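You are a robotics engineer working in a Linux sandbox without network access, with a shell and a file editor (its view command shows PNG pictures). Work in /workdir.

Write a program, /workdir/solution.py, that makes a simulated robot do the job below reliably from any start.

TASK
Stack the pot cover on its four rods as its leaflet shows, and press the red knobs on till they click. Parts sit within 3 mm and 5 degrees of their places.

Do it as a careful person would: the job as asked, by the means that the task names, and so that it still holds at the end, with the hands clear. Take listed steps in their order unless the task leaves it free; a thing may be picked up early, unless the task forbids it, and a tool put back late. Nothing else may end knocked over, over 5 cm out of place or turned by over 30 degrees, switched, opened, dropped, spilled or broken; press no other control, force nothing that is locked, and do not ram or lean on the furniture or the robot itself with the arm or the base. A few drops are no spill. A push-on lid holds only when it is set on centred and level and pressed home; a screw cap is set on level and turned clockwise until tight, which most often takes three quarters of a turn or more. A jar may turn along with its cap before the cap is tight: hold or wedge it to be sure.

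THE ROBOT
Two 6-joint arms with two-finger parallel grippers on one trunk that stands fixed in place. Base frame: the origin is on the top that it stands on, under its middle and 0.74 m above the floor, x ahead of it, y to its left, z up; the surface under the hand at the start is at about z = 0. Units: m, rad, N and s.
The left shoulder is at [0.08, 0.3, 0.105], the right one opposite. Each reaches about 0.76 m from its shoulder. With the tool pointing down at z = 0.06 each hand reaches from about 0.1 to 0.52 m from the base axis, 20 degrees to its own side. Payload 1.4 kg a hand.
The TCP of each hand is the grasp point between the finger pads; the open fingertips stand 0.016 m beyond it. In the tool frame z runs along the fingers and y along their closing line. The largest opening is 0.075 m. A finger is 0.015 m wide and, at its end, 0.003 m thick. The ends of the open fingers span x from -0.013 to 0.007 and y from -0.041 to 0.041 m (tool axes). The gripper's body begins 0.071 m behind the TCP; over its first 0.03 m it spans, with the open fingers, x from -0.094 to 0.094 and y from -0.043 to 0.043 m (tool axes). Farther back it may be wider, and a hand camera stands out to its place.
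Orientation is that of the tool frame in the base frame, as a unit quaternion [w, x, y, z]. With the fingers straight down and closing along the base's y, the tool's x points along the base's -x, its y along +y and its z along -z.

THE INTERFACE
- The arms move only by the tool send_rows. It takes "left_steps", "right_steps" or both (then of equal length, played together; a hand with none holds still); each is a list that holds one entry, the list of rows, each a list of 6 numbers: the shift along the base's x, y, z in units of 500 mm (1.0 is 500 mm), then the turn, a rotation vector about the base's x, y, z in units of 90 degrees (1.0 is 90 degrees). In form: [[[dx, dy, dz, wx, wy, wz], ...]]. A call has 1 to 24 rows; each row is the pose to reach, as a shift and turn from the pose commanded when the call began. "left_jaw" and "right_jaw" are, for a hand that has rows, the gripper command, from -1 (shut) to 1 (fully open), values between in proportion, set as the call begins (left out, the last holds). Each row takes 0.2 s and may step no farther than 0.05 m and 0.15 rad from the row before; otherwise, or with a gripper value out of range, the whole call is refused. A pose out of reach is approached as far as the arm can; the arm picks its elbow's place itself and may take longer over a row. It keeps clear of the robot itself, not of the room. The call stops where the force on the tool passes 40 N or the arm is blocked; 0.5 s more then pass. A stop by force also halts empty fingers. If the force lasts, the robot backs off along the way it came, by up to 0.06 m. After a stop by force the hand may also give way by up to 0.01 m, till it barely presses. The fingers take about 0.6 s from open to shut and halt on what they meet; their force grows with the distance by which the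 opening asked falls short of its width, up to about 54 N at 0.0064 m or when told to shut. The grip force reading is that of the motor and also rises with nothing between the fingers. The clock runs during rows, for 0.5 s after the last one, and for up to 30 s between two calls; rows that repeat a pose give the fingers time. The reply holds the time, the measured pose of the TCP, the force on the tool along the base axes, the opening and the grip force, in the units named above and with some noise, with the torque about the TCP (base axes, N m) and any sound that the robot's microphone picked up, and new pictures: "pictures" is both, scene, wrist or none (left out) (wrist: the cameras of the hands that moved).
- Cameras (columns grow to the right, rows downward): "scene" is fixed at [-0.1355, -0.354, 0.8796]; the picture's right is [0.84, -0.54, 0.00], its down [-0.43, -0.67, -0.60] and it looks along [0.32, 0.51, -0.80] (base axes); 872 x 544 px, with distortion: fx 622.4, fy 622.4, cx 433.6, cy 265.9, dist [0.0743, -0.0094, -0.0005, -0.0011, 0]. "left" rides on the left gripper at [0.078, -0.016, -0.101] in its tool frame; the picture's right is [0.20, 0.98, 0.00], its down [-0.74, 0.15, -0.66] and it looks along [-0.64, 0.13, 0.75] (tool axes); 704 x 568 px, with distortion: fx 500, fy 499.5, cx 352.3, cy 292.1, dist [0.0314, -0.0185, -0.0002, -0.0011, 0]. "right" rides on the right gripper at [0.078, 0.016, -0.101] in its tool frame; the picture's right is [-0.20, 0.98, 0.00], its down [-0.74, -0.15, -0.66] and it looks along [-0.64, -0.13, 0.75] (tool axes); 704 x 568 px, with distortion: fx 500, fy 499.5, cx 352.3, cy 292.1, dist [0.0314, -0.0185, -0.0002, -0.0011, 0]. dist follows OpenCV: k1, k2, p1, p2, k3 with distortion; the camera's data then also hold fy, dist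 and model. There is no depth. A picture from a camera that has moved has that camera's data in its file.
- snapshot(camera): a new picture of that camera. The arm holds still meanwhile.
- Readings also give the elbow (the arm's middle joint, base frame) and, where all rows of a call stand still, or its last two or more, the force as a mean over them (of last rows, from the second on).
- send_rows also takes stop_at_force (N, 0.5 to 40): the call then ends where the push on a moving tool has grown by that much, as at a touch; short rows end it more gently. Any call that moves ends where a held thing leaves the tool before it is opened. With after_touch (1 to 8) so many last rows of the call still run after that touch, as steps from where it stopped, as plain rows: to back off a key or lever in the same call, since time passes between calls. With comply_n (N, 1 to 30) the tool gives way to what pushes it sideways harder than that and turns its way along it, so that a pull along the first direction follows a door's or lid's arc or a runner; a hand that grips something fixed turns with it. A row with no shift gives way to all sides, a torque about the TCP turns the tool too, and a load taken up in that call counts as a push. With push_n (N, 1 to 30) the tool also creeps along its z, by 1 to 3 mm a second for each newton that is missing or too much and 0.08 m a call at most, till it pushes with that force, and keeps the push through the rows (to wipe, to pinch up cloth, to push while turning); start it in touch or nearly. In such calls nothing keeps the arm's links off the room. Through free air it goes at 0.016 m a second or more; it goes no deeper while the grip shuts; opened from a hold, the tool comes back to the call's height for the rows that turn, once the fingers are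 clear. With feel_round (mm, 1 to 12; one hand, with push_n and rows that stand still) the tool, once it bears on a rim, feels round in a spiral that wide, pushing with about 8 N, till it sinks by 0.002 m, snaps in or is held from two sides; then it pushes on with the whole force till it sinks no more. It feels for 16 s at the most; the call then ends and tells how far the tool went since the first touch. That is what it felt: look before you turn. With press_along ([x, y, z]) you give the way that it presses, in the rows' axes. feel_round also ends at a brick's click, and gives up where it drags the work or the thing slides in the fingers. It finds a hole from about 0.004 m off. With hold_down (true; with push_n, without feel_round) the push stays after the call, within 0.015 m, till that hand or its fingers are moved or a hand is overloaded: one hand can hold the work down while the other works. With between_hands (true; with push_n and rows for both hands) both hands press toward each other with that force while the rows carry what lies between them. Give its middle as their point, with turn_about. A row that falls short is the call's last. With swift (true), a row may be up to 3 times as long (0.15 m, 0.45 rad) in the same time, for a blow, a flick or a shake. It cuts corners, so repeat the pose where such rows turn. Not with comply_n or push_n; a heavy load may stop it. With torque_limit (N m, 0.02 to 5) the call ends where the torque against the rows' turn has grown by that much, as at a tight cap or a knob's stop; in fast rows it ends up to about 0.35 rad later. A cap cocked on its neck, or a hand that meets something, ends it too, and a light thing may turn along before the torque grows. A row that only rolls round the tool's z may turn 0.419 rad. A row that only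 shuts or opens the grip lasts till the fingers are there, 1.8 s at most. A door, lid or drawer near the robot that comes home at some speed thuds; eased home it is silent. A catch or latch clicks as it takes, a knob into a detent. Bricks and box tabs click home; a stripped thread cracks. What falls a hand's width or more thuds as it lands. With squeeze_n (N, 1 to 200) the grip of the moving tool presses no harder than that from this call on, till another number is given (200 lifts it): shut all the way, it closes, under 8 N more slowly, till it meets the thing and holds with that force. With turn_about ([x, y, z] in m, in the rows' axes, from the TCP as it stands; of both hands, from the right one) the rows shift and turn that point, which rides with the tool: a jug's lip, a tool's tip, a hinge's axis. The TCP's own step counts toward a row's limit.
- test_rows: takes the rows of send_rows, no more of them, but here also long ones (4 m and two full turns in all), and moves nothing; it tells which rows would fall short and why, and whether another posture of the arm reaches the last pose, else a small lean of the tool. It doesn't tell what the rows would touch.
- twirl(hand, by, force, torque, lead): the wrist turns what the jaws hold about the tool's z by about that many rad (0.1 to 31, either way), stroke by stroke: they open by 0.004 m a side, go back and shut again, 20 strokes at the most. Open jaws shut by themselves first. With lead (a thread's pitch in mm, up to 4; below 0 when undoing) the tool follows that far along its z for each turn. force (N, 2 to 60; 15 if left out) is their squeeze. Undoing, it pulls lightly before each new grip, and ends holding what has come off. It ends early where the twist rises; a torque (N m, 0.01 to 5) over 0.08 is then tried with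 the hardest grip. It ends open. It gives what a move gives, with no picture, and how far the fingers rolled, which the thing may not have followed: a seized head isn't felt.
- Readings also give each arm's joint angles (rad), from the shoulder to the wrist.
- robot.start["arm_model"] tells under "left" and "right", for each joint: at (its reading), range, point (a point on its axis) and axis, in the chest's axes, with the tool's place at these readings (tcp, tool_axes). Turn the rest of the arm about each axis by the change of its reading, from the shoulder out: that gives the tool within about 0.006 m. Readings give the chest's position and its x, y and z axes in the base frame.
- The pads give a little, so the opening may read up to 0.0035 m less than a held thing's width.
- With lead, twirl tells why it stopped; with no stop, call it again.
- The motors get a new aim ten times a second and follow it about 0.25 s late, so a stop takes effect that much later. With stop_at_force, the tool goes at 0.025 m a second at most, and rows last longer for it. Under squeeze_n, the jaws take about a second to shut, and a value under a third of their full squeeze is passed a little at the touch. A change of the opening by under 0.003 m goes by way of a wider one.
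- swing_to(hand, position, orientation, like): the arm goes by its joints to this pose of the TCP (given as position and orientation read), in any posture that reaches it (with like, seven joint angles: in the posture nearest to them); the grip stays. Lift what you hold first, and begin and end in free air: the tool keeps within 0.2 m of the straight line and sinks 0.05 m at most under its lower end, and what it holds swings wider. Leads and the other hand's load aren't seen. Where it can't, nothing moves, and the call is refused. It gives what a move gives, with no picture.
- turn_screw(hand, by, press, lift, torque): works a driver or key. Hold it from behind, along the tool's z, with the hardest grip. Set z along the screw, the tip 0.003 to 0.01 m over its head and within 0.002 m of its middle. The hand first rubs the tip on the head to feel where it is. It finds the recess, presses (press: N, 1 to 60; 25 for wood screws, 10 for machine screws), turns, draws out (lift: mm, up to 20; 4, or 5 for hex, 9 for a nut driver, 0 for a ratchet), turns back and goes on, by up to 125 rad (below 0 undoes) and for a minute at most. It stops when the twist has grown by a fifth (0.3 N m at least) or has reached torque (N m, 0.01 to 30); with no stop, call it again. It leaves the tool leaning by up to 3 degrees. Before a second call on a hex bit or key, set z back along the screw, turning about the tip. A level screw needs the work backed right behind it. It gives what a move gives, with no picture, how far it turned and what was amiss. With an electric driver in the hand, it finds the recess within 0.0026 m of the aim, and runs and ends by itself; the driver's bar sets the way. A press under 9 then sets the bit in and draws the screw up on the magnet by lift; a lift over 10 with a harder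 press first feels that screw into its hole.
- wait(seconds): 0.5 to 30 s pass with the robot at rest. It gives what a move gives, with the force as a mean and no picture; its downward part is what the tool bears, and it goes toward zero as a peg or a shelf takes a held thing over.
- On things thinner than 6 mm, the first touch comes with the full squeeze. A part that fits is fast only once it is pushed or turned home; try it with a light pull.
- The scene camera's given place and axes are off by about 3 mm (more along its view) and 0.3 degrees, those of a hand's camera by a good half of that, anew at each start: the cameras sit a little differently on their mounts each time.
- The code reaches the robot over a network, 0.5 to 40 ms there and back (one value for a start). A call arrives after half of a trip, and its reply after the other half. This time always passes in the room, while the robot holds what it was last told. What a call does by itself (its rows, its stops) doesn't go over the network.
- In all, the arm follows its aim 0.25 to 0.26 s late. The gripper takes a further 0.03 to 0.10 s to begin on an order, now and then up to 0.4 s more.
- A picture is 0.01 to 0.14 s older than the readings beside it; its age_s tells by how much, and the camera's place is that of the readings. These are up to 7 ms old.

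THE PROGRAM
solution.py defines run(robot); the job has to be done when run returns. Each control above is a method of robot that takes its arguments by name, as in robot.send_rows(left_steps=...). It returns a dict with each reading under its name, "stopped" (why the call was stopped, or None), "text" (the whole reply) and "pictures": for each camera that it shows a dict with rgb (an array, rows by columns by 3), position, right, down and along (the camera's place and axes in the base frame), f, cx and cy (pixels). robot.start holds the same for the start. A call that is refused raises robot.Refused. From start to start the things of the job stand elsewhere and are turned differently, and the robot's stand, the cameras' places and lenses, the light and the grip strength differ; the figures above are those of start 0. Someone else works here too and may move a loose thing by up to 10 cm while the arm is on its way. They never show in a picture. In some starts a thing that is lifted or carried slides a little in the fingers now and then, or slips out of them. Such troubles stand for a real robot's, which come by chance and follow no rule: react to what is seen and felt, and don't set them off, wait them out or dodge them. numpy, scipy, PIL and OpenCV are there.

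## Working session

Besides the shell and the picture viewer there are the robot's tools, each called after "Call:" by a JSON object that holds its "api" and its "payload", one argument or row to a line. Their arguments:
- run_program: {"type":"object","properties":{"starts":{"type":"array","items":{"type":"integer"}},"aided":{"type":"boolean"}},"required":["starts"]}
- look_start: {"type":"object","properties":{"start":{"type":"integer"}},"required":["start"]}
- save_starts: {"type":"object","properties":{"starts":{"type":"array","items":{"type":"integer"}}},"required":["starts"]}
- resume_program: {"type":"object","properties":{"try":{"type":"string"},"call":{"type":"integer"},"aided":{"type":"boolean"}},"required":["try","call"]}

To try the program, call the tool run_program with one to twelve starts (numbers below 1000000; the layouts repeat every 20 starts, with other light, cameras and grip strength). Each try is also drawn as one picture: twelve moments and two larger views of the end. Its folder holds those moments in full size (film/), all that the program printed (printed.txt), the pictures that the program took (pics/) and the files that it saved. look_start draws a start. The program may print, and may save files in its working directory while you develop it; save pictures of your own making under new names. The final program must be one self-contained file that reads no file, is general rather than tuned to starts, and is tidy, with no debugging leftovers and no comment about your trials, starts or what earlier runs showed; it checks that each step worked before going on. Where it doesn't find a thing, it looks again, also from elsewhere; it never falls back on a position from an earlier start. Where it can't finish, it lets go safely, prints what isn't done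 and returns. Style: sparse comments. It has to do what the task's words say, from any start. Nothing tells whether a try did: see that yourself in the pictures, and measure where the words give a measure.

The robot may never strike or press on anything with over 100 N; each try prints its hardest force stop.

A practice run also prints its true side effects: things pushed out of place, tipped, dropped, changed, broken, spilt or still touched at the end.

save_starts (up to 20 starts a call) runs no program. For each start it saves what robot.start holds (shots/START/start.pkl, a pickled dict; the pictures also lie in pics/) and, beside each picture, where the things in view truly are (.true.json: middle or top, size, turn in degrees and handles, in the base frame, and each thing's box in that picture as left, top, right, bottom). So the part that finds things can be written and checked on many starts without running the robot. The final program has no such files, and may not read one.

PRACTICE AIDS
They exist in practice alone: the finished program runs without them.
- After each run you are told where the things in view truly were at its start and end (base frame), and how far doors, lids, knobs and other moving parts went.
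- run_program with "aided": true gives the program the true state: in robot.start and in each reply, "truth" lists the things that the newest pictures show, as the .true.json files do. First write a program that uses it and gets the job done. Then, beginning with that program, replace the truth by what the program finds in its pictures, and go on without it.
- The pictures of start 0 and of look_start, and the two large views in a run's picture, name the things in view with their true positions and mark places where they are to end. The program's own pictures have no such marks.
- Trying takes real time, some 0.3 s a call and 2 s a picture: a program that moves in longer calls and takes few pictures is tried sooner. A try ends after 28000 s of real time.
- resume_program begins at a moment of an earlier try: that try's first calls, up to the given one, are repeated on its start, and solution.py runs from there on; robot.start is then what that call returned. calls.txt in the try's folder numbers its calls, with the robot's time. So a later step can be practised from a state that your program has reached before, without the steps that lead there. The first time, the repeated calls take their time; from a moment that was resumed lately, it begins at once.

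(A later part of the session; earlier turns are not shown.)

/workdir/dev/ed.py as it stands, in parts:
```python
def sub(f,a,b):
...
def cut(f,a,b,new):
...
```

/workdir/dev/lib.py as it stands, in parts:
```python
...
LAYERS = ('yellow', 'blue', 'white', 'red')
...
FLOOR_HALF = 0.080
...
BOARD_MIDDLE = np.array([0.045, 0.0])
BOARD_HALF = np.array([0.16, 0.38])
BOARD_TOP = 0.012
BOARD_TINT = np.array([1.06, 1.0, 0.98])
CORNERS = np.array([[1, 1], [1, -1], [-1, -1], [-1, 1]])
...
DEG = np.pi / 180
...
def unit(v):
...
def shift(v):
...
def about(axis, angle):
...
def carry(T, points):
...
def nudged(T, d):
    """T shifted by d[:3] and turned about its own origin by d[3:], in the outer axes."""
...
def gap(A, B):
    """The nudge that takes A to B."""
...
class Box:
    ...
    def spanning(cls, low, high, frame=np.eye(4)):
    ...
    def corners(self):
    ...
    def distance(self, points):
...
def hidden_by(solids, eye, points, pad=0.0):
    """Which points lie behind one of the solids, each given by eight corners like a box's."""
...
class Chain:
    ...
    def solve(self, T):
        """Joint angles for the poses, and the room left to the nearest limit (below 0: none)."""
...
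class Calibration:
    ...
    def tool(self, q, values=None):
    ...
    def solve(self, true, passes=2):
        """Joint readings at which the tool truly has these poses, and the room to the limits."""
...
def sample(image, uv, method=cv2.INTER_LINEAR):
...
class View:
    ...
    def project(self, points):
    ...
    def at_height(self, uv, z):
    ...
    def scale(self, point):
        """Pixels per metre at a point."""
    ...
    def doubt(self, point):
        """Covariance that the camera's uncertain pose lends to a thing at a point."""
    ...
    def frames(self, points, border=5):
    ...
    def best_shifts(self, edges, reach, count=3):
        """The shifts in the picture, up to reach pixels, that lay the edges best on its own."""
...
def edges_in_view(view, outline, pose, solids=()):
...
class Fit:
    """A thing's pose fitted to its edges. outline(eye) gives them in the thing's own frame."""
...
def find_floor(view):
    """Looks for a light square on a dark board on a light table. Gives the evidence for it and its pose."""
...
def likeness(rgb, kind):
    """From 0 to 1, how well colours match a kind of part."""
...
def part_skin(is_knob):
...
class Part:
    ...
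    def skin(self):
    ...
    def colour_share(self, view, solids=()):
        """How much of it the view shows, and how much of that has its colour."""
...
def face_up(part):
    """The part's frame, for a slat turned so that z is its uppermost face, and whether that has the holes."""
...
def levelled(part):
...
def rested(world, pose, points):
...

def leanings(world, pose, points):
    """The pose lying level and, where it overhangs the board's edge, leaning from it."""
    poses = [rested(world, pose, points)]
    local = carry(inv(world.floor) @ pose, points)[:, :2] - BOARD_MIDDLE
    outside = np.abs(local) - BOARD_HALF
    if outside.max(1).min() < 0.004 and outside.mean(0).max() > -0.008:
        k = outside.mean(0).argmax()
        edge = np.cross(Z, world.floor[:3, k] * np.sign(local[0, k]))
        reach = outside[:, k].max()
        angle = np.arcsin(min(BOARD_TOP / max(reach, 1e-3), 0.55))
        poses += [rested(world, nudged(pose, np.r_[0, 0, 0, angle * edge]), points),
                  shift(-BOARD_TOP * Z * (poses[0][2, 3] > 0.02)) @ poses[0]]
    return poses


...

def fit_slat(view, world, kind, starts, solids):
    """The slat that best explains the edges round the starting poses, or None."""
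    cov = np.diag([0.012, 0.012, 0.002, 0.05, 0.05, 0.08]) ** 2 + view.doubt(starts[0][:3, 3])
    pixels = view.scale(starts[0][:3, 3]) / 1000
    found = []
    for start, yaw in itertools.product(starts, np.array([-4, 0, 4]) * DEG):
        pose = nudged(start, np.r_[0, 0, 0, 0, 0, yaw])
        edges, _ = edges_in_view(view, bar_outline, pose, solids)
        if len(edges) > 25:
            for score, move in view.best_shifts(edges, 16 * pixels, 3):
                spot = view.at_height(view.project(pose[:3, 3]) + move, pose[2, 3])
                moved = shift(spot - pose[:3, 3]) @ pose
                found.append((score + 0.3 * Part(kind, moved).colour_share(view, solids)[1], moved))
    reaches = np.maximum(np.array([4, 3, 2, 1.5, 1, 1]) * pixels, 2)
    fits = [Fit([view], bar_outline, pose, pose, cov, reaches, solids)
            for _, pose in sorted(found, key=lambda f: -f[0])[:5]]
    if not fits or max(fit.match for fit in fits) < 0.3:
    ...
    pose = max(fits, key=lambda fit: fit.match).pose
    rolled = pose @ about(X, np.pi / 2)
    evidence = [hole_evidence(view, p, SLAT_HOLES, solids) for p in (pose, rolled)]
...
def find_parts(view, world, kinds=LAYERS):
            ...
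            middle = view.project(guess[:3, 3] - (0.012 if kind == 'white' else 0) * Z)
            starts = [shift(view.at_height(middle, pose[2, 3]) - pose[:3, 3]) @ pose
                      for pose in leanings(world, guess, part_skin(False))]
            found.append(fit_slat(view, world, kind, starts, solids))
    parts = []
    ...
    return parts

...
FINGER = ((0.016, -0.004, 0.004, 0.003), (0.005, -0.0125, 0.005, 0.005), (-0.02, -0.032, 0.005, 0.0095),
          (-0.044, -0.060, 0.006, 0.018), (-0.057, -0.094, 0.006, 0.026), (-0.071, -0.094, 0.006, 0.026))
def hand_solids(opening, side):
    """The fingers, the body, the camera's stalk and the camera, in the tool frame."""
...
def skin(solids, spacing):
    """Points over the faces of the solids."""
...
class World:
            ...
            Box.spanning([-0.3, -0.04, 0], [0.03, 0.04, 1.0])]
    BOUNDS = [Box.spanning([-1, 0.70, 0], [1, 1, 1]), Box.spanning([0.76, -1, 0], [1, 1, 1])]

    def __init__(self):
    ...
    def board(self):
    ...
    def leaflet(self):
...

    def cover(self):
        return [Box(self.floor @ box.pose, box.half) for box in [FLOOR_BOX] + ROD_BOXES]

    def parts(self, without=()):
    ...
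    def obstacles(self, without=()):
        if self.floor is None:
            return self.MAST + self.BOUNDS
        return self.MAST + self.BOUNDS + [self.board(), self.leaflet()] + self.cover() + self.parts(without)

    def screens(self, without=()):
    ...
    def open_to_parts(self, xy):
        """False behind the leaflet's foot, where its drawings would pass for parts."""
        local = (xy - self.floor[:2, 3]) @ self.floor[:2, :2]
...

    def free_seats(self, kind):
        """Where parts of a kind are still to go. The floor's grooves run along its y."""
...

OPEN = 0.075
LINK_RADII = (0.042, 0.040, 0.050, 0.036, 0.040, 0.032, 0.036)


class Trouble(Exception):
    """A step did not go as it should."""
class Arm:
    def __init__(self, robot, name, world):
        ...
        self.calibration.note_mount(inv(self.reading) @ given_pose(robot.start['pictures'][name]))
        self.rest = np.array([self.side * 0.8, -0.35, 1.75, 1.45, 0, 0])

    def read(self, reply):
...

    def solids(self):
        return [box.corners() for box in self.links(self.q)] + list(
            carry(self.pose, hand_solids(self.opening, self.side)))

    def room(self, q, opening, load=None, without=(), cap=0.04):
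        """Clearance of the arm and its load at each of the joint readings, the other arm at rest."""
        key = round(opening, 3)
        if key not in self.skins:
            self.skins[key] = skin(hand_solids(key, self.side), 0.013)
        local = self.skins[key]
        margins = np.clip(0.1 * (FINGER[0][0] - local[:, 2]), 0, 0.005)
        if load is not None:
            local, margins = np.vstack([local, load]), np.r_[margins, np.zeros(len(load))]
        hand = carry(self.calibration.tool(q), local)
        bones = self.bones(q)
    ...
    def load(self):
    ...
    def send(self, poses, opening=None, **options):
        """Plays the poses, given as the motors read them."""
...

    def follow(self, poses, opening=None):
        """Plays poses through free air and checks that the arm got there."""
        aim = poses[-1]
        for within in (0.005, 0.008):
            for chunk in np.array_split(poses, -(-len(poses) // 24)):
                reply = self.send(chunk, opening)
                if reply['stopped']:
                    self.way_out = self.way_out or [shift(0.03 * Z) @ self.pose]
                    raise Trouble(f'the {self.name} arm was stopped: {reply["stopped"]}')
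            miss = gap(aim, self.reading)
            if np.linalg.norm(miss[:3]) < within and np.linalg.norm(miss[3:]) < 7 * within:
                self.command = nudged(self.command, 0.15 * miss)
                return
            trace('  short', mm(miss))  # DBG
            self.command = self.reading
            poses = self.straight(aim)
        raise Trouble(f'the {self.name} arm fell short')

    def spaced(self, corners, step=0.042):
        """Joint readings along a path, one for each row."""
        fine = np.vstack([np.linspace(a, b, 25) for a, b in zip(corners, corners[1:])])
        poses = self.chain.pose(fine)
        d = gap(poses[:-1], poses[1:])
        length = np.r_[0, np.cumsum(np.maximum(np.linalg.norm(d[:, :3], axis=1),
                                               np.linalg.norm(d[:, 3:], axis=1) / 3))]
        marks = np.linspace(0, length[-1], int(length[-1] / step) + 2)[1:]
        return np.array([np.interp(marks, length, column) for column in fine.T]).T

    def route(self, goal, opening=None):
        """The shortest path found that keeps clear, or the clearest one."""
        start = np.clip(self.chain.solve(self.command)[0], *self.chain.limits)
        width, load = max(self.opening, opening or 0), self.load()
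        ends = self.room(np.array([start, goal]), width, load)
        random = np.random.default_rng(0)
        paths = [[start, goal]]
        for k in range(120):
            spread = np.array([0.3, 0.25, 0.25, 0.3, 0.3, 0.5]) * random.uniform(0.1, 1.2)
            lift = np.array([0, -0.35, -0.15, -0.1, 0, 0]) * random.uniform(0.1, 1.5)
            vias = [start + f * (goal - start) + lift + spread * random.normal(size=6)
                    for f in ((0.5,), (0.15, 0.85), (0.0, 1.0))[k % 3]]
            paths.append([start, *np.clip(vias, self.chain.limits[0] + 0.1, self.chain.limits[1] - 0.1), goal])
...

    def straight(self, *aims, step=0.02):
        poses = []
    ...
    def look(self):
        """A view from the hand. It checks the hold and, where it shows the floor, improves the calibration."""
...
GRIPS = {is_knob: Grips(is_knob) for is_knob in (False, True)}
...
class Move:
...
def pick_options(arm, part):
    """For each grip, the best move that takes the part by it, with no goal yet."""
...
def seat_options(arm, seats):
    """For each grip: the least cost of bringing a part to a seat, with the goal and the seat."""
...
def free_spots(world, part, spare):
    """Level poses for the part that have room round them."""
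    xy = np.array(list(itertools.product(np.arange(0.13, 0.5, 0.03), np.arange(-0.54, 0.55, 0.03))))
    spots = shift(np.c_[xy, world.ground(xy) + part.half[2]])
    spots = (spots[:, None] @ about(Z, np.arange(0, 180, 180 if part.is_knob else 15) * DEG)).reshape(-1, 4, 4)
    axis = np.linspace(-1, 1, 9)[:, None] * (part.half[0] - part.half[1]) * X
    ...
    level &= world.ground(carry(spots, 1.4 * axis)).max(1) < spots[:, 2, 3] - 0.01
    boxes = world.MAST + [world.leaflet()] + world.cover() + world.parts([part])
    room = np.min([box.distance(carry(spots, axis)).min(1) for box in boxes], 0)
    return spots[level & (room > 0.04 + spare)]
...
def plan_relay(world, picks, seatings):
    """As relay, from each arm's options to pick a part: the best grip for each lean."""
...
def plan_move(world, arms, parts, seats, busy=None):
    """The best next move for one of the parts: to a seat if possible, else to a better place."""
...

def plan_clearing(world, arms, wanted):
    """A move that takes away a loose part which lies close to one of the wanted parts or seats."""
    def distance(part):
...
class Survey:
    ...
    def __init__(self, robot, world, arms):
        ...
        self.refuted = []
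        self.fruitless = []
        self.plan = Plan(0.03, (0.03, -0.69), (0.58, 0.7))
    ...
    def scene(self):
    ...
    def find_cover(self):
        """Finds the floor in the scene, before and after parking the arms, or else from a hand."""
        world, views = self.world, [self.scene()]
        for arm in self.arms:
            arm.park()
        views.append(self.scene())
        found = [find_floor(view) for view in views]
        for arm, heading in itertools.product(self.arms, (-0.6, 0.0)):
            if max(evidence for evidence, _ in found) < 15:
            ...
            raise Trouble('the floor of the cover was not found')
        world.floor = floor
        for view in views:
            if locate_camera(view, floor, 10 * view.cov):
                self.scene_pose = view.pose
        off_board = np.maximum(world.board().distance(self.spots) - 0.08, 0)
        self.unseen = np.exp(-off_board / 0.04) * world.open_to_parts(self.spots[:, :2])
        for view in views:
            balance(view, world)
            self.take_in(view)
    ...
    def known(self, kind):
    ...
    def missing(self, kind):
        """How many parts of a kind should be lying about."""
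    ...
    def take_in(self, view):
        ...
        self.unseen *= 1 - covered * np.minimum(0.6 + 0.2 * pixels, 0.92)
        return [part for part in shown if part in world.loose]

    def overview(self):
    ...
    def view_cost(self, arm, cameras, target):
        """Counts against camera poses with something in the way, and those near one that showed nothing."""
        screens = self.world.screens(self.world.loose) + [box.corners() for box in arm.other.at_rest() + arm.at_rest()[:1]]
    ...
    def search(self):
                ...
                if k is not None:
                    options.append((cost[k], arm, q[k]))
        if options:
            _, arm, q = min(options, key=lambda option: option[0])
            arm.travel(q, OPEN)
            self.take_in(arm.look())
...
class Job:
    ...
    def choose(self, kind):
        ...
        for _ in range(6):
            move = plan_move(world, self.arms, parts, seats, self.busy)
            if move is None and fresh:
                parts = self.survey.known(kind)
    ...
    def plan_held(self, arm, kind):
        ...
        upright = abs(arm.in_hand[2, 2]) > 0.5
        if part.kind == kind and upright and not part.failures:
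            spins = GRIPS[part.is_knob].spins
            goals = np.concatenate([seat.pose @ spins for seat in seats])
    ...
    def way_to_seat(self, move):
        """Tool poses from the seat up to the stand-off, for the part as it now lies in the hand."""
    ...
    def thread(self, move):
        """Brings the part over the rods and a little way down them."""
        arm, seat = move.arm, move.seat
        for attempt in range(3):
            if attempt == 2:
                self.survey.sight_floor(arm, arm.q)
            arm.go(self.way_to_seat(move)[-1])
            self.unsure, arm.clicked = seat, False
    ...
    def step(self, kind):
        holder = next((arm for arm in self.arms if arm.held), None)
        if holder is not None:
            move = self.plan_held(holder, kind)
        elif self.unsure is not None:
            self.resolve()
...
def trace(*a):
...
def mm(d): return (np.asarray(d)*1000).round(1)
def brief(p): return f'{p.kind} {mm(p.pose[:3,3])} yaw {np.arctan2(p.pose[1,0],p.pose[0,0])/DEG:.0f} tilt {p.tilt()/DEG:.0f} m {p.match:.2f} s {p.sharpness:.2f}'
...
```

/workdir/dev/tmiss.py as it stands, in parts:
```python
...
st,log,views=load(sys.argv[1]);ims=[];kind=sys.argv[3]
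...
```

```bash
cd /workdir/dev && cat mock.py; cat ed.py par.sh
```

```text
"""Kinematic stand-in for the robot, with mocked perception: tests the logic only."""
from tplan import *
import lib
class Refused(Exception): pass
class Mock:
    Refused=Refused
    def __init__(s,seed,faults):
        s.rng=rng=np.random.default_rng(seed);s.W,A=world_of(seed%20,rng);s.A={a.name:a for a in A};s.start=A[0].robot.start;s.t=0;s.faults=faults;s.notes=[]
        W=s.W
        if seed>=100: W.loose=[]
        for k in LAYERS:
            while sum(p.kind==k for p in W.loose)<len(W.free_seats(k)):
                p=Part(k,None);s.scatter(p,np.r_[.32,W.floor[1,3]],[.19,.38],.15);W.loose.append(p)
        for a in A: a.calibration.values=rng.normal(size=24)*Calibration.SPREAD*.8;a.jaw=.075
        s.worst=1
    def scatter(s,p,c,r,tip):
        W=s.W
        for k in range(2000):
            T=shift([*(c+s.rng.uniform(-1,1,2)*r*(1+k/200)),.03])@about(Z,s.rng.uniform(0,7))
            if s.rng.random()<tip: T=T@about(X,np.pi/2)
            if T[0,3]<.13: continue
            T=min(leanings(W,T,p.skin),key=lambda T:unrest(W,T[None],p.skin)[0]);P=carry(T,p.skin)
            boxes=W.cover()+W.parts([p])+[W.leaflet()]+W.MAST+[a.at_rest()[0] for a in s.A.values()]
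            if unrest(W,T[None],p.skin)[0]<.002 and min(b.distance(P).min() for b in boxes)>.012 and min(np.linalg.norm(T[:2,3]-a.chain.base[:2]) for a in s.A.values())>.125: p.pose=T;return
    def pic(s,cam):
        p=dict(s.start['pictures'][cam]);p['rgb']=p['rgb']*0
        if cam!='scene':
            a=s.A[cam];T=a.command@a.calibration.given_mount
            p.update(position=T[:3,3],right=T[:3,0],down=T[:3,1],along=T[:3,2])
        return {cam:p}
    def snapshot(s,camera): return dict(pictures=s.pic(camera))
    def send_rows(s,**kw):
        n='left' if 'left_steps' in kw else 'right';a=s.A[n];W=s.W;rows=np.array(kw[n+'_steps'][0])*([.5]*3+[np.pi/2]*3);stopped=None;text=''
        P=np.array([a.command]+[nudged(a.command,r) for r in rows]);d=gap(P[:-1],P[1:])
        assert len(rows)<=24 and np.linalg.norm(d[:,:3],axis=1).max()<=.05 and np.linalg.norm(d[:,3:],axis=1).max()<=.15,(len(rows),d)
        if n+'_jaw' in kw:
            w=(kw[n+'_jaw']+1)/2*.075
            if w<.02 and not a.held:
                for p in W.loose:
                    if p.box().distance(carry(a.pose,[[0,0,.012]]))[0]<0: a.held=p;a.in_hand=inv(a.pose)@p.pose;W.loose.remove(p);break
                if a.held:
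                    H=a.in_hand;k=np.abs(H[1,:3]).argmax();v=H[:3,k]*np.sign(H[1,k])
                    if p.is_knob: v=unit(Y-H[:3,2]*H[1,2])
                    a.in_hand=nudged(H,np.r_[0,-H[1,3],0,np.cross(v,Y)])
            elif w>.03 and a.held:
                p=a.held;a.held=None;p.pose=a.pose@a.in_hand
                if any(apart(p.pose,t.pose)<.003 for t in W.free_seats(p.kind)): W.stacked.append(p)
                else:
                    if p.tilt()<.7: p.pose=levelled(p)
                    p.pose=rested(W,p.pose,p.skin);W.loose.append(p)
            a.opening=.026 if a.held else w
        for T in P[1:]:
            q,sl=a.chain.solve(T)
            if sl<-.005: s.notes.append(f'limit {sl:.3f}')
            if 'stop_at_force' in kw:
                low=(a.calibration.tool(q)@a.in_hand)[2,3] if a.held and a.held.is_knob else carry(a.calibration.tool(q),[[0,0,.016]])[0,2]-KNOB_HALF if a.opening<.01 else 1
                if .1<low<.1313: T=shift((.1313-low)*Z)@T;q=a.chain.solve(T)[0];stopped='force';text='sound: a click'
            a.command=T;a.q=q;s.t+=.4 if 'stop_at_force' in kw else .2
            r=a.room(q[None],a.opening)[0]
            if r<-.004: s.notes.append(f'touch {r*1000:.0f}');trace('TOUCH',r)
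            if a.held and s.faults and 'stop_at_force' not in kw and len(rows)>2:
                if s.rng.random()<.02: a.in_hand=nudged(a.in_hand,s.rng.normal(size=6)*[.003,0,.002,0,.07,0]);trace('SLIDE')
                if s.rng.random()<.004: p=a.held;a.held=None;a.opening=0;s.scatter(p,a.pose[:2,3],.05,.5);W.loose.append(p);stopped='left';trace('SLIP')
            if stopped: break
        if s.faults and len(rows)>2 and 'stop_at_force' not in kw and W.loose and s.rng.random()<.02:
            p=min(W.loose,key=lambda p:apart(p.pose,a.pose));s.scatter(p,p.pose[:2,3],.07,0);trace('MOVED',p.kind)
        s.t+=.5
        r=dict(time_s=s.t,stopped=stopped,heard=text,pictures=s.pic(n) if 'pictures' in kw else {})
        for m,b in s.A.items():
            j=np.zeros(7);j[b.chain.used]=b.q*b.chain.sign+b.chain.zero
            r.update({m+'_joint angles':j,m+'_position':b.command[:3,3],m+'_gripper_width':b.opening,m+'_force':[0,0,0]})
        s.now=a
        return r
def install(M):
    lib.find_floor=lambda v:(99,M.W.floor)
    def locate(view,floor,cov,solids=()):
        if view.size[0]>800: return None
        view.pose=M.now.pose@M.now.calibration.mount()
        return view.pose,np.diag([1e7]*3+[1e6]*3)
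    lib.locate_camera=locate
    def find(view,world,kinds=LAYERS):
        out=[]
        for p in M.W.loose:
            sh=view.shows(carry(p.pose,p.skin),M.W.screens([p])).mean()
            if sh>.6: out.append(Part(p.kind,p.pose.copy(),.8,view.scale(p.pose[:3,3])/1000*sh*sh))
        return out
    lib.find_parts=find
    def share(self,view,solids=()):
        return view.shows(carry(self.pose,self.skin),solids).mean(),float(any(p.kind==self.kind and apart(p.pose,self.pose)<.015 for p in M.W.loose+M.W.stacked))
    Part.colour_share=share
    def refit(view,part,pose,cov,solids):
        f=R();a=M.now;f.share=1;pose=pose[0]
        c=[p.pose for p in M.W.loose+M.W.stacked if p.kind==part.kind]+[shift([9,9,9])]
        if a.held: c=[view.pose@inv(a.calibration.mount())@a.in_hand]
        T=min(c,key=lambda T:apart(T,pose));f.match=.8*(apart(T,pose)<.012)
        if part.is_knob: f.pose=nudged(pose,np.r_[T[:3,3]-pose[:3,3],np.cross(pose[:3,2],T[:3,2])])
        else: f.pose=min([T]+[T@about(x,np.pi) for x in (X,Y,Z)],key=lambda T:np.linalg.norm(gap(T,pose)))
        return f
    lib.refit=refit
    lib.fit_held=lambda view,part,tool,H,m:refit(view,part,[tool@H],None,None)
if __name__=='__main__':
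    for seed in eval(sys.argv[1]):
        VERBOSE[0]=len(sys.argv)>2
        M=Mock(seed,40<=seed<100 or seed>=200);install(M);t0=time.time();msgs=[]
        lib.print=(lambda *a:(msgs.append(' '.join(map(str,a))),VERBOSE[0] and print(*a)))
        rec=Rec(M);lib._run(rec)
        print(seed,len(M.W.stacked),'sim',round(M.t),'cpu',round(time.time()-t0),'pics',len(rec.views),M.notes[:4],[] if VERBOSE[0] else [m.replace('Trouble: ','')[:60] for m in msgs[:-1]][:6],flush=True)
def sub(f,a,b):
    f='/workdir/src/'+f if '/' not in f else f
    s=open(f).read(); assert s.count(a)==1,(f,s.count(a),a[:80]); open(f,'w').write(s.replace(a,b))
def cut(f,a,b,new):
    f='/workdir/src/'+f if '/' not in f else f
    s=open(f).read(); i=s.index(a); j=s.index(b,i+1) if b else len(s); open(f,'w').write(s[:i]+new+s[j:])
#!/bin/bash
# par.sh script argA argB
export OMP_NUM_THREADS=1 OPENBLAS_NUM_THREADS=1
cd /workdir; (timeout 560 python3 $1 $2 > /tmp/a.txt 2>&1 &  timeout 560 python3 $1 $3 > /tmp/b.txt 2>&1; wait); cat /tmp/a.txt /tmp/b.txt; date
```

```bash
cd /workdir/dev && cat tplan.py | head -40; python3 - <<'E'
import json,glob
for s in [7,47,67,87,107,127,147,17,37,57,77,97,5,45,65,14,34,54,12,32,52]:
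    T={}
    for f in glob.glob(f'/workdir/shots/{s}/pics/000_*.true.json'):
        for t in json.load(open(f))['things']: T[(t['name'],tuple(t['centre']))]=t
    fl=[t for t in T.values() if t['name']=='pot cover floor']
    print(s,[(t['centre'][:2],t['yaw']) for t in fl],sorted((tuple(t['centre'][:2]),t['tilt']) for t in T.values() if t['name']=='post knob'))
E
```

```text
from u import *
from lib import *
import time
class R: pass
def world_of(s,rng,jit=0):
    r=R();r.start=pickle.load(open(f'shots/{s}/start.pkl','rb'));seen={}
    for c in ['scene','left','right']:
        for t in json.load(open(f'shots/{s}/pics/000_{c}.true.json'))['things']: seen[(t['name'],tuple(t['centre']))]=t
    W=World();A=[Arm(r,n,W) for n in('left','right')];A[0].other=A[1];A[1].other=A[0]
    W.floor=shift([*[t for t in seen.values() if t['name']=='pot cover floor'][0]['centre'][:2],0])
    for t in seen.values():
        T=shift(t['centre'])@about(Z,t['yaw']*DEG)
        if t['name']=='post knob': W.loose.append(Part('red',T@about(Z,rng.uniform(0,7))@about(Y,t['tilt']*DEG)))
        elif t['name'].endswith('slat'):
            p=Part(t['name'].split()[0],T)
            if t['tilt']==90: p.pose=T@about(X,np.pi/2)
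            elif t['tilt']>0: p.pose=leanings(W,T,p.skin)[:2][-1]
            W.loose.append(p)
    return W,A
if __name__=='__main__':
  for s in eval(sys.argv[1]):
    W,A=world_of(s%20,np.random.default_rng(s));out=[];t0=time.time();busy=None
    for kind in LAYERS:
        seats=seats_of(W,kind)
        for it in range(12):
            parts=[p for p in W.loose if p.kind==kind]
            if not parts: break
            m=plan_move(W,A,parts,seats,busy)
            if m is None: out.append('FAIL '+kind+str([p.pose[:3,3] for p in parts]));W.stacked+=seats;W.loose=[p for p in W.loose if p not in parts];break
            busy=m.arm
            lean=np.arctan2(m.in_hand[2,0],-m.in_hand[2,2])/DEG
            out.append(f"{kind[0] if m.seat else '*'+kind[0]}{m.arm.name[0].upper()}{lean:.0f}:{m.cost:.1f}")
            if m.seat: seats.remove(m.seat);W.stacked.append(m.seat);W.loose.remove(m.part)
            elif m.part.is_knob and m.goal[2,2]<.5: m.part.pose=m.goal;out[-1]+='(lay)'
            else:
                out[-1]+='(%.0f)'%(np.arccos(min(1,abs(m.goal[2,2])))/DEG);p=m.goal[:3,3];m.part.pose=shift([*p[:2],W.ground(p)+m.part.half[2]])@about(Z,np.arctan2(m.goal[1,0],m.goal[0,0]))
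    print(s,round(time.time()-t0),' '.join(out),flush=True)
7 [([0.315, 0.25], -90.0)] [((0.169, 0.511), 0), ((0.186, 0.287), 0), ((0.209, -0.011), 0), ((0.45, 0.18), 0)]
47 [([0.315, 0.25], -90.0)] [((0.169, 0.511), 0), ((0.209, -0.011), 0), ((0.45, 0.18), 0)]
67 [([0.315, 0.25], -90.0)] [((0.169, 0.511), 0), ((0.209, -0.011), 0), ((0.45, 0.18), 0)]
87 [([0.315, 0.25], -90.0)] [((0.169, 0.511), 0), ((0.186, 0.287), 0), ((0.209, -0.011), 0), ((0.45, 0.18), 0)]
107 [([0.315, 0.25], -90.0)] [((0.169, 0.511), 0), ((0.186, 0.287), 0), ((0.209, -0.011), 0), ((0.45, 0.18), 0)]
127 [([0.315, 0.25], -90.0)] [((0.169, 0.511), 0), ((0.209, -0.011), 0), ((0.45, 0.18), 0)]
147 [([0.315, 0.25], -90.0)] [((0.169, 0.511), 0), ((0.186, 0.287), 0), ((0.209, -0.011), 0), ((0.45, 0.18), 0)]
17 [([0.315, -0.15], -90.0)] [((0.129, -0.034), 105), ((0.168, 0.087), 0), ((0.184, -0.334), 0), ((0.287, -0.486), 0)]
37 [([0.315, -0.15], -90.0)] [((0.129, -0.034), 105), ((0.168, 0.087), 0), ((0.184, -0.334), 0), ((0.287, -0.486), 0)]
57 [([0.315, -0.15], -90.0)] [((0.129, -0.034), 105), ((0.168, 0.087), 0), ((0.184, -0.334), 0), ((0.287, -0.486), 0)]
77 [([0.315, -0.15], -90.0)] [((0.129, -0.034), 105), ((0.168, 0.087), 0), ((0.184, -0.334), 0), ((0.287, -0.486), 0)]
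97 [([0.315, -0.15], -90.0)] [((0.129, -0.034), 105), ((0.168, 0.087), 0), ((0.184, -0.334), 0), ((0.287, -0.486), 0)]
5 [([0.315, -0.1], -90.0)] [((0.134, 0.184), 90), ((0.319, -0.451), 0), ((0.482, -0.052), 0), ((0.491, -0.168), 0)]
45 [([0.315, -0.1], -90.0)] [((0.134, 0.184), 90), ((0.319, -0.451), 0), ((0.482, -0.052), 0), ((0.491, -0.168), 0)]
65 [([0.315, -0.1], -90.0)] [((0.134, 0.184), 90), ((0.319, -0.451), 0), ((0.482, -0.052), 0), ((0.491, -0.168), 0)]
14 [([0.315, -0.15], -90.0)] [((0.153, -0.218), 90), ((0.156, -0.081), 0), ((0.324, -0.007), 0), ((0.348, -0.389), 0)]
34 [([0.315, -0.15], -90.0)] [((0.156, -0.081), 0), ((0.324, -0.007), 0), ((0.348, -0.389), 0)]
54 [([0.315, -0.15], -90.0)] [((0.153, -0.218), 90), ((0.156, -0.081), 0), ((0.324, -0.007), 0), ((0.348, -0.389), 0)]
12 [([0.315, -0.15], -90.0)] [((0.145, 0.114), 90), ((0.166, -0.154), 0), ((0.174, -0.214), 0), ((0.345, -0.494), 0)]
32 [([0.315, -0.15], -90.0)] [((0.145, 0.114), 90), ((0.166, -0.154), 0), ((0.174, -0.214), 0), ((0.345, -0.494), 0)]
52 [([0.315, -0.15], -90.0)] [((0.145, 0.114), 90), ((0.166, -0.154), 0), ((0.174, -0.214), 0), ((0.345, -0.494), 0)]
```

```bash
cd /workdir/dev && cat > e2.py <<'E'
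from ed import *
sub('00_head.py',"BOARD_TINT =","TABLE_HALF = 0.67\nTABLE_END = 0.44\nBOARD_TINT =")
# world
sub('50_world.py',"""    BOUNDS = [Box.spanning([-1, 0.70, 0], [1, 1, 1]), Box.spanning([0.76, -1, 0], [1, 1, 1])]
""","")
sub('50_world.py',"""    def cover(self):
""","""    def walls(self):
        return [Box.spanning([-1, TABLE_HALF, 0], [1, 1, 1], self.floor),
                Box.spanning([TABLE_END, -1, 0], [1, 1, 1], self.floor)]

    def cover(self):
""")
sub('50_world.py',"""            return self.MAST + self.BOUNDS
        return self.MAST + self.BOUNDS + [""","""            return self.MAST
        return self.MAST + self.walls() + [""")
cut('50_world.py','''        """False behind the leaflet's foot''',"    def free_seats",'''        """False off the table and behind the leaflet's foot, where its drawings would pass for parts."""
        local = (xy - self.floor[:2, 3]) @ self.floor[:2, :2]
        behind = local[..., 0] > BOARD_MIDDLE[0] + BOARD_HALF[0] + 0.015
        return ~behind & (xy[..., 0] > -0.05) & (np.abs(local[..., 1]) < TABLE_HALF)

''')
# arm
sub('60_arm.py',"""        self.rest = np.array([self.side * 0.8, -0.35, 1.75, 1.45, 0, 0])
""","""        self.rest = np.array([0, -0.35, 1.75, 1.45, 0, 0])
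""")
sub('60_arm.py',"OPEN = 0.075\n","OPEN = 0.075\nCLEAR = 0.03\nSLIDE_ROOM = 0.02\n")
sub('60_arm.py',"""    def solids(self):
""","""    def choose_rest(self):
        \"\"\"Turns the resting posture as far outward as the walls allow.\"\"\"
        q = np.array([[self.side * heading, *self.rest[1:]] for heading in np.linspace(0.8, 0, 5)])
        self.rest = q[self.room(q, OPEN, cap=CLEAR).argmax()]

    def solids(self):
""")
cut('60_arm.py',"    def room(self","        hand = carry(self.calibration.tool(q), local)",'''    def room(self, q, opening, load=None, without=(), cap=0.04):
        """Clearance of the arm and its load at each of the joint readings, the other arm at rest."""
        key = round(opening, 3)
        if key not in self.skins:
            self.skins[key] = skin(hand_solids(key, self.side), 0.013)
        local = self.skins[key]
        margins = np.clip(0.1 * (FINGER[0][0] - local[:, 2]), 0, 0.005)
        if load is not None:
            local, margins = np.vstack([local, load]), np.r_[margins, np.full(len(load), SLIDE_ROOM)]
''')
cut('60_arm.py',"    def follow(self","    def straight(self",'''    def follow(self, poses, opening=None):
        """Plays poses through free air. If the arm does not get there, it backs off the way it came."""
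        way, fault = np.array([self.command, *poses]), None
        for within in (0.005, 0.008):
            for chunk in np.array_split(poses, -(-len(poses) // 24)):
                fault = fault or self.send(chunk, opening)['stopped']
            miss = gap(way[-1], self.reading)
            if not fault and np.linalg.norm(miss[:3]) < within and np.linalg.norm(miss[3:]) < 7 * within:
                self.command = nudged(self.command, 0.15 * miss)
                return
            trace('  short', mm(miss))  # DBG
            self.command = self.reading
            poses = self.straight(way[-1])
        reached = np.linalg.norm(gap(self.reading, way) * [1, 1, 1, 0.2, 0.2, 0.2], axis=1).argmin()
        self.send(self.straight(way[max(reached - 2, 0)]))
        raise Trouble(f'the {self.name} arm {fault or "fell short"}')

    def spaced(self, corners, steps):
        """Joint readings along a path, in steps of one length or of one for each stretch."""
        fine = np.vstack([np.linspace(a, b, 25) for a, b in zip(corners, corners[1:])])
        poses = self.chain.pose(fine)
        d = gap(poses[:-1], poses[1:])
        lengths = np.maximum(np.linalg.norm(d[:, :3], axis=1), np.linalg.norm(d[:, 3:], axis=1) / 3)
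        rows = np.r_[0, np.cumsum(lengths / np.broadcast_to(steps, len(corners) - 1).repeat(25)[1:])]
        marks = np.linspace(0, rows[-1], int(rows[-1]) + 2)[1:]
        return np.array([np.interp(marks, rows, column) for column in fine.T]).T

    def way_clear(self, q, opening):
        """Joint readings that climb from a tight place into the open."""
        way, room = [q], self.room(q[None], opening, self.load())[0]
        while room < CLEAR and len(way) < 15:
            across = about(Z, way[-1][0])[:3, 1]
            steps = np.array([[*0.012 * unit([x, y, z]), *pitch * across] for x, y, z, pitch
                              in itertools.product((0, -1, 1), (0, -1, 1), (2, 0.4), (0, -0.04, 0.04))])
            options, slack = self.chain.solve(nudged(self.chain.pose(way[-1]), steps))
            rooms = self.room(options, opening, self.load())
            best = (rooms + 0.4 * steps[:, 2] - 0.07 * np.abs(steps[:, 3:] @ across) + np.minimum(slack, 0.04)).argmax()
            if slack[best] < 0 or rooms[best] < min(room, 0.004):
                break
            way.append(options[best])
            room = rooms[best]
        return way

    def crossing(self, start, goal, opening, detours):
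        """The shortest path found that keeps clear, or the clearest one, and by how much it keeps clear."""
        ends = self.room(np.array([start, goal]), opening, self.load())
        random = np.random.default_rng(0)
        paths = [[start, goal]]
        for k in range(detours):
            spread = np.array([0.3, 0.25, 0.25, 0.3, 0.3, 0.5]) * random.uniform(0.1, 1.2)
            lift = np.array([0, -0.35, -0.15, -0.1, 0, 0]) * random.uniform(0.1, 1.5)
            vias = [start + f * (goal - start) + lift + spread * random.normal(size=6)
                    for f in ((0.5,), (0.15, 0.85), (0.0, 1.0))[k % 3]]
            paths.append([start, *np.clip(vias, self.chain.limits[0] + 0.1, self.chain.limits[1] - 0.1), goal])
        best = (None, -np.inf)
        for path in sorted(paths, key=lambda p: np.linalg.norm(np.diff(p, axis=0), axis=1).sum()):
            q = self.spaced(path, 0.02)
            solved, slack = self.chain.solve(self.chain.pose(q))
            if np.abs(solved - q).max() > 1e-3 or (slack[2:] < 0).any():
                continue
            gone = np.arange(1, len(q) + 1)
            need = np.minimum(CLEAR, np.minimum(ends[0] + 0.003 * gone, ends[1] + 0.003 * gone[::-1])) - 0.005
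            spare = (self.room(q, opening, self.load()) - need).min()
            if spare > best[1]:
                best = (path, spare)
            if spare >= 0:
                break
        return best

    def route(self, goal, opening=None):
        """Poses that lead to the joint readings, the more slowly the less room there is."""
        start = np.clip(self.chain.solve(self.command)[0], *self.chain.limits)
        opening = max(self.opening, opening or 0)
        path, spare = self.crossing(start, goal, opening, 0)
        if spare < 0:
            out, back = self.way_clear(start, opening), self.way_clear(goal, opening)
            path, spare = self.crossing(out[-1], back[-1], opening, 120)
            if spare < -0.012:
                raise Trouble(f'no clear way for the {self.name} arm')
            path = out[:-1] + path + back[-2::-1]
        q = np.vstack([start, self.spaced(path, 0.012)])
        room = self.room(q, opening, self.load())
        if room.min() < min(room[0], room[-1], 0.006) - 0.003:
            raise Trouble(f'no clear way for the {self.name} arm')
        return self.chain.pose(self.spaced(q, np.clip(room[1:] + 0.008, 0.014, 0.042)))

    def travel(self, goal, opening=None):
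        self.other.park()
        self.follow(self.route(goal, opening), opening)

    def go(self, true, opening=None):
        self.travel(self.calibration.solve(true)[0], opening)

    def go_near(self, true):
        self.travel(self.way_clear(self.calibration.solve(true)[0], self.opening)[-1])

    def park(self):
        if np.abs(self.rest - self.q).max() > 0.05:
            self.follow(self.route(self.rest))

''')
# plan
sub('70_plan.py',"""    xy = np.array(list(itertools.product(np.arange(0.13, 0.5, 0.03), np.arange(-0.54, 0.55, 0.03))))
""","""    xy = np.array(list(itertools.product(np.arange(0.13, 0.5, 0.03), np.arange(-0.54, 0.55, 0.03))))
    xy = xy[world.board().distance(np.c_[xy, 0 * xy[:, 0]]) < 0.12]
""")
sub('70_plan.py',"""    boxes = world.MAST + [world.leaflet()] + world.cover() + world.parts([part])
""","""    stack = Box(world.floor, [FLOOR_HALF + 0.02 * part.is_knob] * 3)
    boxes = world.MAST + [world.leaflet(), stack] + world.parts([part])
""")
cut('70_plan.py',"def plan_clearing","    \"\"\"A move that takes away",'''def plan_rescue(world, arms, kind):
    """A move that fetches a later part from a place where the growing stack would shut it in."""
    for part in world.loose:
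        below = LAYERS[LAYERS.index(kind):LAYERS.index(part.kind)]
        if not below or len(part.failures) > 1 or world.cover()[0].distance(part.pose[:3, 3]) > 0.058:
            continue
        stacked = world.stacked
        world.stacked = stacked + [seat for layer in below for seat in world.free_seats(layer)]
        later = min(move.cost + cost for arm in arms
                    for move, cost in zip(pick_options(arm, part), GRIPS[part.is_knob].cost))
        world.stacked = stacked
        if later > 4:
            seatings = {arm: seat_options(arm, world.free_seats(part.kind)) for arm in arms}
            move = plan_relay(world, [pick_options(arm, part) for arm in arms], seatings)
            trace('rescue', brief(part), later, move and move.cost)  # DBG
            if move:
                return move
    return None


def plan_clearing(world, arms, wanted):
''')
# survey
cut('75_survey.py',"        world, views = self.world, [self.scene()]","        for arm, heading in",'''        world, views = self.world, [self.scene()]
        found = [find_floor(views[0])]
''')
sub('75_survey.py','''"""Finds the floor in the scene, before and after parking the arms, or else from a hand."""''','''"""Finds the floor in the scene, or else from a hand, and takes a first look at the parts."""''')
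sub('75_survey.py',"""        world.floor = floor
        for view in views:
""","""        world.floor = floor
        for arm in self.arms:
            arm.choose_rest()
            arm.park()
        views.append(self.scene())
        world.floor = max([(evidence, floor), find_floor(views[-1])], key=lambda f: f[0])[1]
        for view in views:
""")
sub('75_survey.py',"""        return [part for part in shown if part in world.loose]
""","""        for kind in ('yellow', 'blue', 'red'):
            if len(self.known(kind)) < self.missing(kind):
                self.unseen += 0.3 * self.unexplained(view, kind)
        return [part for part in shown if part in world.loose]

    def unexplained(self, view, kind):
        \"\"\"The spots that show a kind's colour though nothing known is there.\"\"\"
        uv = view.project(self.spots)
        bare = view.frames(self.spots) & ~hidden_by(self.world.screens(), view.eye, view.at_height(uv, 0), 0.01)
        return bare & self.world.open_to_parts(self.spots[:, :2]) & (likeness(sample(view.colours, uv), kind) > 0.9)
""")
sub('75_survey.py',"""options.append((cost[k], arm, q[k]))
        if options:
            _, arm, q = min(options, key=lambda option: option[0])
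""","""options.append((cost[k], arm, q[k], cameras[k]))
        if options:
            _, arm, q, camera = min(options, key=lambda option: option[0])
            self.tried.append(camera)
""")
s=open('/workdir/src/75_survey.py').read().replace('fruitless','tried').replace("and those near one that showed nothing","and those near one already tried");open('/workdir/src/75_survey.py','w').write(s)
sub('80_task.py','fruitless','tried')
# task
sub('80_task.py',"""            move = plan_move(world, self.arms, parts, seats, self.busy)
            if move is None and fresh:""","""            move = plan_rescue(world, self.arms, kind) or plan_move(world, self.arms, parts, seats, self.busy)
            if move is None and fresh:""")
sub('80_task.py',"""        if part.kind == kind and upright and not part.failures:
""","""        firm = arm.in_hand[2, 3] < (0.021 if part.is_knob else 0.026)
        if part.kind == kind and upright and firm and not part.failures:
""")
sub('80_task.py',"""        arm, seat = move.arm, move.seat
        for attempt in range(3):
""","""        arm, seat = move.arm, move.seat
        arm.go_near(self.way_to_seat(move)[-1])
        arm.look()
        for attempt in range(3):
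""")
sub('80_task.py',"""        if holder is not None:
""","""        if holder is not None:
            holder.look()
""")
# parts
cut('45_parts.py',"def fit_slat(","    rolled = pose @ about(X, np.pi / 2)",'''def fit_bar(view, kind, starts, cov, reaches, solids):
    """Fits of a slat's edges from the best places round the starting poses, the best fit first."""
    found = []
    for pose in starts:
        edges, _ = edges_in_view(view, bar_outline, pose, solids)
        if len(edges) > 25:
            for score, move in view.best_shifts(edges, 0.016 * view.scale(pose[:3, 3]), 3):
                spot = view.at_height(view.project(pose[:3, 3]) + move, pose[2, 3])
                moved = shift(spot - pose[:3, 3]) @ pose
                found.append((score + 0.3 * Part(kind, moved).colour_share(view, solids)[1], moved))
    fits = [Fit([view], bar_outline, pose, pose, cov, reaches, solids)
            for _, pose in sorted(found, key=lambda f: -f[0])[:max(5, len(starts) // 2)]]
    return sorted(fits, key=lambda fit: -fit.match)


def fit_slat(view, world, kind, starts, solids):
    """The slat that best explains the edges round the starting poses, or None. It may lean on something."""
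    cov = np.diag([0.012, 0.012, 0.002, 0.05, 0.05, 0.08]) ** 2 + view.doubt(starts[0][:3, 3])
    pixels = view.scale(starts[0][:3, 3]) / 1000
    reaches = np.maximum(np.array([4, 3, 2, 1.5, 1, 1]) * pixels, 2)
    starts = [nudged(start, np.r_[0, 0, 0, 0, 0, yaw * DEG]) for start in starts for yaw in (-4, 0, 4)]
    fits = fit_bar(view, kind, starts, cov, reaches, solids)
    if not fits or fits[0].match < (0.35 if kind == 'white' else 0.2):
        return None
    pose = fits[0].pose
    if fits[0].match < 0.68 and pixels > 1 and Part(kind, pose).colour_share(view, solids)[1] > 0.7:
        level = face_up(Part(kind, levelled(Part(kind, pose))))[0]
        starts = [rested(world, level @ about(Y, pitch) @ about(X, roll * DEG), part_skin(False))
                  for roll in range(-30, 46, 15) for pitch in (-0.18, -0.09, 0, 0.09, 0.18)]
        starts = [sighted(view, start, view.project(pose[:3, 3])) for start in starts]
        for fit in fit_bar(view, kind, starts, 3 * cov, reaches, solids)[:1]:
            pose = fit.pose if fit.match > max(fits[0].match + 0.08, 0.55) else pose
''')
sub('45_parts.py',"""            starts = [shift(view.at_height(middle, pose[2, 3]) - pose[:3, 3]) @ pose
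                      for pose in leanings(world, guess, part_skin(False))]
""","""            starts = [sighted(view, pose, middle) for pose in leanings(world, guess, part_skin(False))]
""")
sub('45_parts.py',"""                spot = view.at_height(view.project(pose[:3, 3]) + move, pose[2, 3])
                moved = shift(spot - pose[:3, 3]) @ pose
""","""                moved = sighted(view, pose, view.project(pose[:3, 3]) + move)
""")
sub('45_parts.py',"def leanings(",'''def sighted(view, pose, pixel):
    """The pose moved, at its own height, to where the pixel shows it."""
    return shift(view.at_height(pixel, pose[2, 3]) - pose[:3, 3]) @ pose


def leanings(''')
E
cp -r ../src /tmp/src_009; cp lib.py /tmp/lib_009.py; (time python3 tdet.py 009_start25) 2>&1 | cut -c1-170 | tail -45; python3 e2.py && python3 build.py && time python3 tmiss.py 009_start25 "[34,43,44,46,47,52]" blue | cut -c1-200
```

```text
009_start25/0 MISS white [ 453.6 -440.4   27. ] tilt 0 share 1.00 px 0.8
009_start25/2 MISS blue [ 169.6 -324.4   20. ] tilt 28 share 0.96 px 1.0
009_start25/2 MISS white [ 453.6 -440.4   27. ] tilt 0 share 0.92 px 1.0
009_start25/13 FALSE white [ 516.  -277.8   32.2] yaw 95 tilt 30 m 0.79 s 0.36 [  0.79   0.54   0.   -10.     0.67   1.  ]
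009_start25/19 MISS blue [ 169.6 -324.4   20. ] tilt 28 share 0.86 px 0.7
009_start25/19 MISS white [ 453.6 -440.4   27. ] tilt 0 share 1.00 px 0.5
009_start25/33 MISS blue [ 169.6 -324.4   20. ] tilt 28 share 0.86 px 0.7
009_start25/33 MISS white [ 453.6 -440.4   27. ] tilt 0 share 1.00 px 0.5
009_start25/34 MISS blue [ 169.6 -324.4   20. ] tilt 28 share 0.94 px 1.4
009_start25/38 MISS blue [ 169.6 -324.4   20. ] tilt 28 share 0.86 px 0.7
009_start25/38 MISS white [ 453.6 -440.4   27. ] tilt 0 share 1.00 px 0.5
009_start25/40 MISS blue [ 169.6 -324.4   20. ] tilt 28 share 0.86 px 0.7
009_start25/40 MISS white [ 453.6 -440.4   27. ] tilt 0 share 1.00 px 0.5
009_start25/43 OFF blue [ 167.2 -326.    14.9] yaw 101 tilt 0 m 0.48 s 1.18 d=[-2.4 -1.6 -5.1] true tilt 28 [ 0.48  1.   20.    0.    0.98  1.  ]
009_start25/45 MISS blue [ 169.6 -324.4   20. ] tilt 28 share 0.88 px 0.7
009_start25/45 MISS white [ 453.6 -440.4   27. ] tilt 0 share 1.00 px 0.5
009_start25/46 MISS blue [ 169.6 -324.4   20. ] tilt 28 share 0.99 px 1.4
009_start25/47 MISS blue [ 169.6 -324.4   20. ] tilt 28 share 0.97 px 1.6
009_start25/49 MISS blue [ 169.6 -324.4   20. ] tilt 28 share 0.88 px 0.7
009_start25/49 MISS white [ 453.6 -440.4   27. ] tilt 0 share 1.00 px 0.5
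009_start25/53 MISS blue [ 169.6 -324.4   20. ] tilt 28 share 0.88 px 0.7
009_start25/53 MISS white [ 453.6 -440.4   27. ] tilt 0 share 1.00 px 0.5
009_start25/57 MISS blue [ 169.6 -324.4   20. ] tilt 28 share 0.86 px 0.7
009_start25/62 MISS blue [ 169.6 -324.4   20. ] tilt 28 share 0.86 px 0.7
009_start25/65 MISS blue [ 169.6 -324.4   20. ] tilt 28 share 0.86 px 0.7
009_start25/69 MISS blue [ 169.6 -324.4   20. ] tilt 28 share 0.86 px 0.7
009_start25/73 MISS blue [ 169.6 -324.4   20. ] tilt 28 share 1.00 px 1.3
009_start25/74 MISS blue [ 169.6 -324.4   20. ] tilt 28 share 0.87 px 0.7
009_start25/78 MISS blue [ 169.6 -324.4   20. ] tilt 28 share 0.87 px 0.7
009_start25/87 MISS blue [ 169.6 -324.4   20. ] tilt 28 share 0.86 px 0.7
009_start25 found,false,off,miss,time [137.      1.      1.     28.     86.409]

real	1m28.649s
user	1m28.547s
sys	0m0.389s
34 guesses [array([ 168., -328.,   24.]), array([ 168., -244.,   24.]), array([ 172., -408.,   24.]), array([ 200., -404.,   24.])]
   True blue [ 170.  -324.6   20.2] yaw 101 tilt 28 m 0.86 s 0.94 [  0.86   0.87  18.87 -10.28   1.     1.  ] [ 170.  -324.6   19.7]
   False blue [ 173.6 -232.4   20.3] yaw 74 tilt 79 m 0.19 s 0.35 [  0.19   0.5  -10.     0.     0.71   1.  ] [ 173.6 -232.3   20.5]
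   False blue [ 166.1 -405.4   14.1] yaw 83 tilt 90 m 0.21 s 1.17 [  0.21   1.   -18.43   0.     0.54   1.  ] [ 165.4 -398.9   27.1]
   False blue [ 208.5 -407.2   26.2] yaw 123 tilt 90 m 0.15 s 0.91 [  0.15   0.91 -17.67  -1.89   0.44   1.  ] [ 210.2 -413.2   15.1]
43 guesses [array([ 168., -328.,   24.]), array([ 204., -408.,   24.]), array([ 136., -240.,   24.]), array([ 228., -348.,   24.])]
   True blue [ 171.2 -324.1   20.1] yaw 101 tilt 28 m 0.79 s 1.17 [ 0.79  0.99 19.28 -7.5   0.99  1.  ] [ 171.2 -324.1   20.1]
44 guesses [array([ 172., -328.,   24.]), array([ 232., -436.,   24.]), array([ 132., -376.,   24.]), array([ 216., -284.,   24.])]
   False blue [ 168.4 -324.5   19.8] yaw 101 tilt 24 m 0.72 s 0.75 [  0.72   0.62  10.   -20.     1.     1.  ] [ 168.3 -324.8   18.9]
   True blue [ 168.3 -323.6   19.9] yaw 101 tilt 24 m 0.72 s 0.76 [  0.72   0.62  10.   -20.     1.     1.  ] [ 168.2 -323.8   19.1]
46 guesses [array([ 168., -328.,   24.]), array([ 168., -240.,   24.]), array([ 200., -404.,   24.]), array([ 224., -348.,   24.])]
   True blue [ 169.9 -324.9   20.1] yaw 101 tilt 28 m 0.82 s 1.22 [ 0.82  1.   18.31 -7.83  0.99  1.  ] [ 169.9 -324.9   19.6]
   False blue [ 193.7 -383.6   26.5] yaw 121 tilt 90 m 0.20 s 0.91 [  0.2    0.89 -17.63   0.     0.62   1.  ] [ 193.2 -382.4   27.4]
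47 guesses [array([ 168., -328.,   24.]), array([ 200., -408.,   24.])]
   True blue [ 168.4 -324.5   20. ] yaw 101 tilt 28 m 0.84 s 1.39 [ 0.84  0.98 20.   -8.72  0.99  1.  ] [ 168.4 -324.5   19.5]
52 guesses [array([ 168., -328.,   24.]), array([ 156., -244.,   24.]), array([ 188., -420.,   24.])]
   True blue [ 170.7 -324.1   19.7] yaw 101 tilt 28 m 0.84 s 0.89 [ 0.84  0.85 19.28 -9.07  1.    1.  ] [ 170.7 -324.1   20.2]
   False blue [ 157.  -246.9   14.2] yaw 90 tilt 90 m 0.48 s 0.99 [  0.48   0.89 -20.     0.     0.5    1.  ] [ 156.9 -246.8   15. ]
   False blue [ 181.3 -419.6   13.7] yaw 102 tilt 90 m 0.21 s 0.41 [  0.21   0.6  -17.57   0.     0.6    1.  ] [ 181.2 -419.    15.1]
real	0m5.553s
user	0m5.667s
sys	0m0.107s
```

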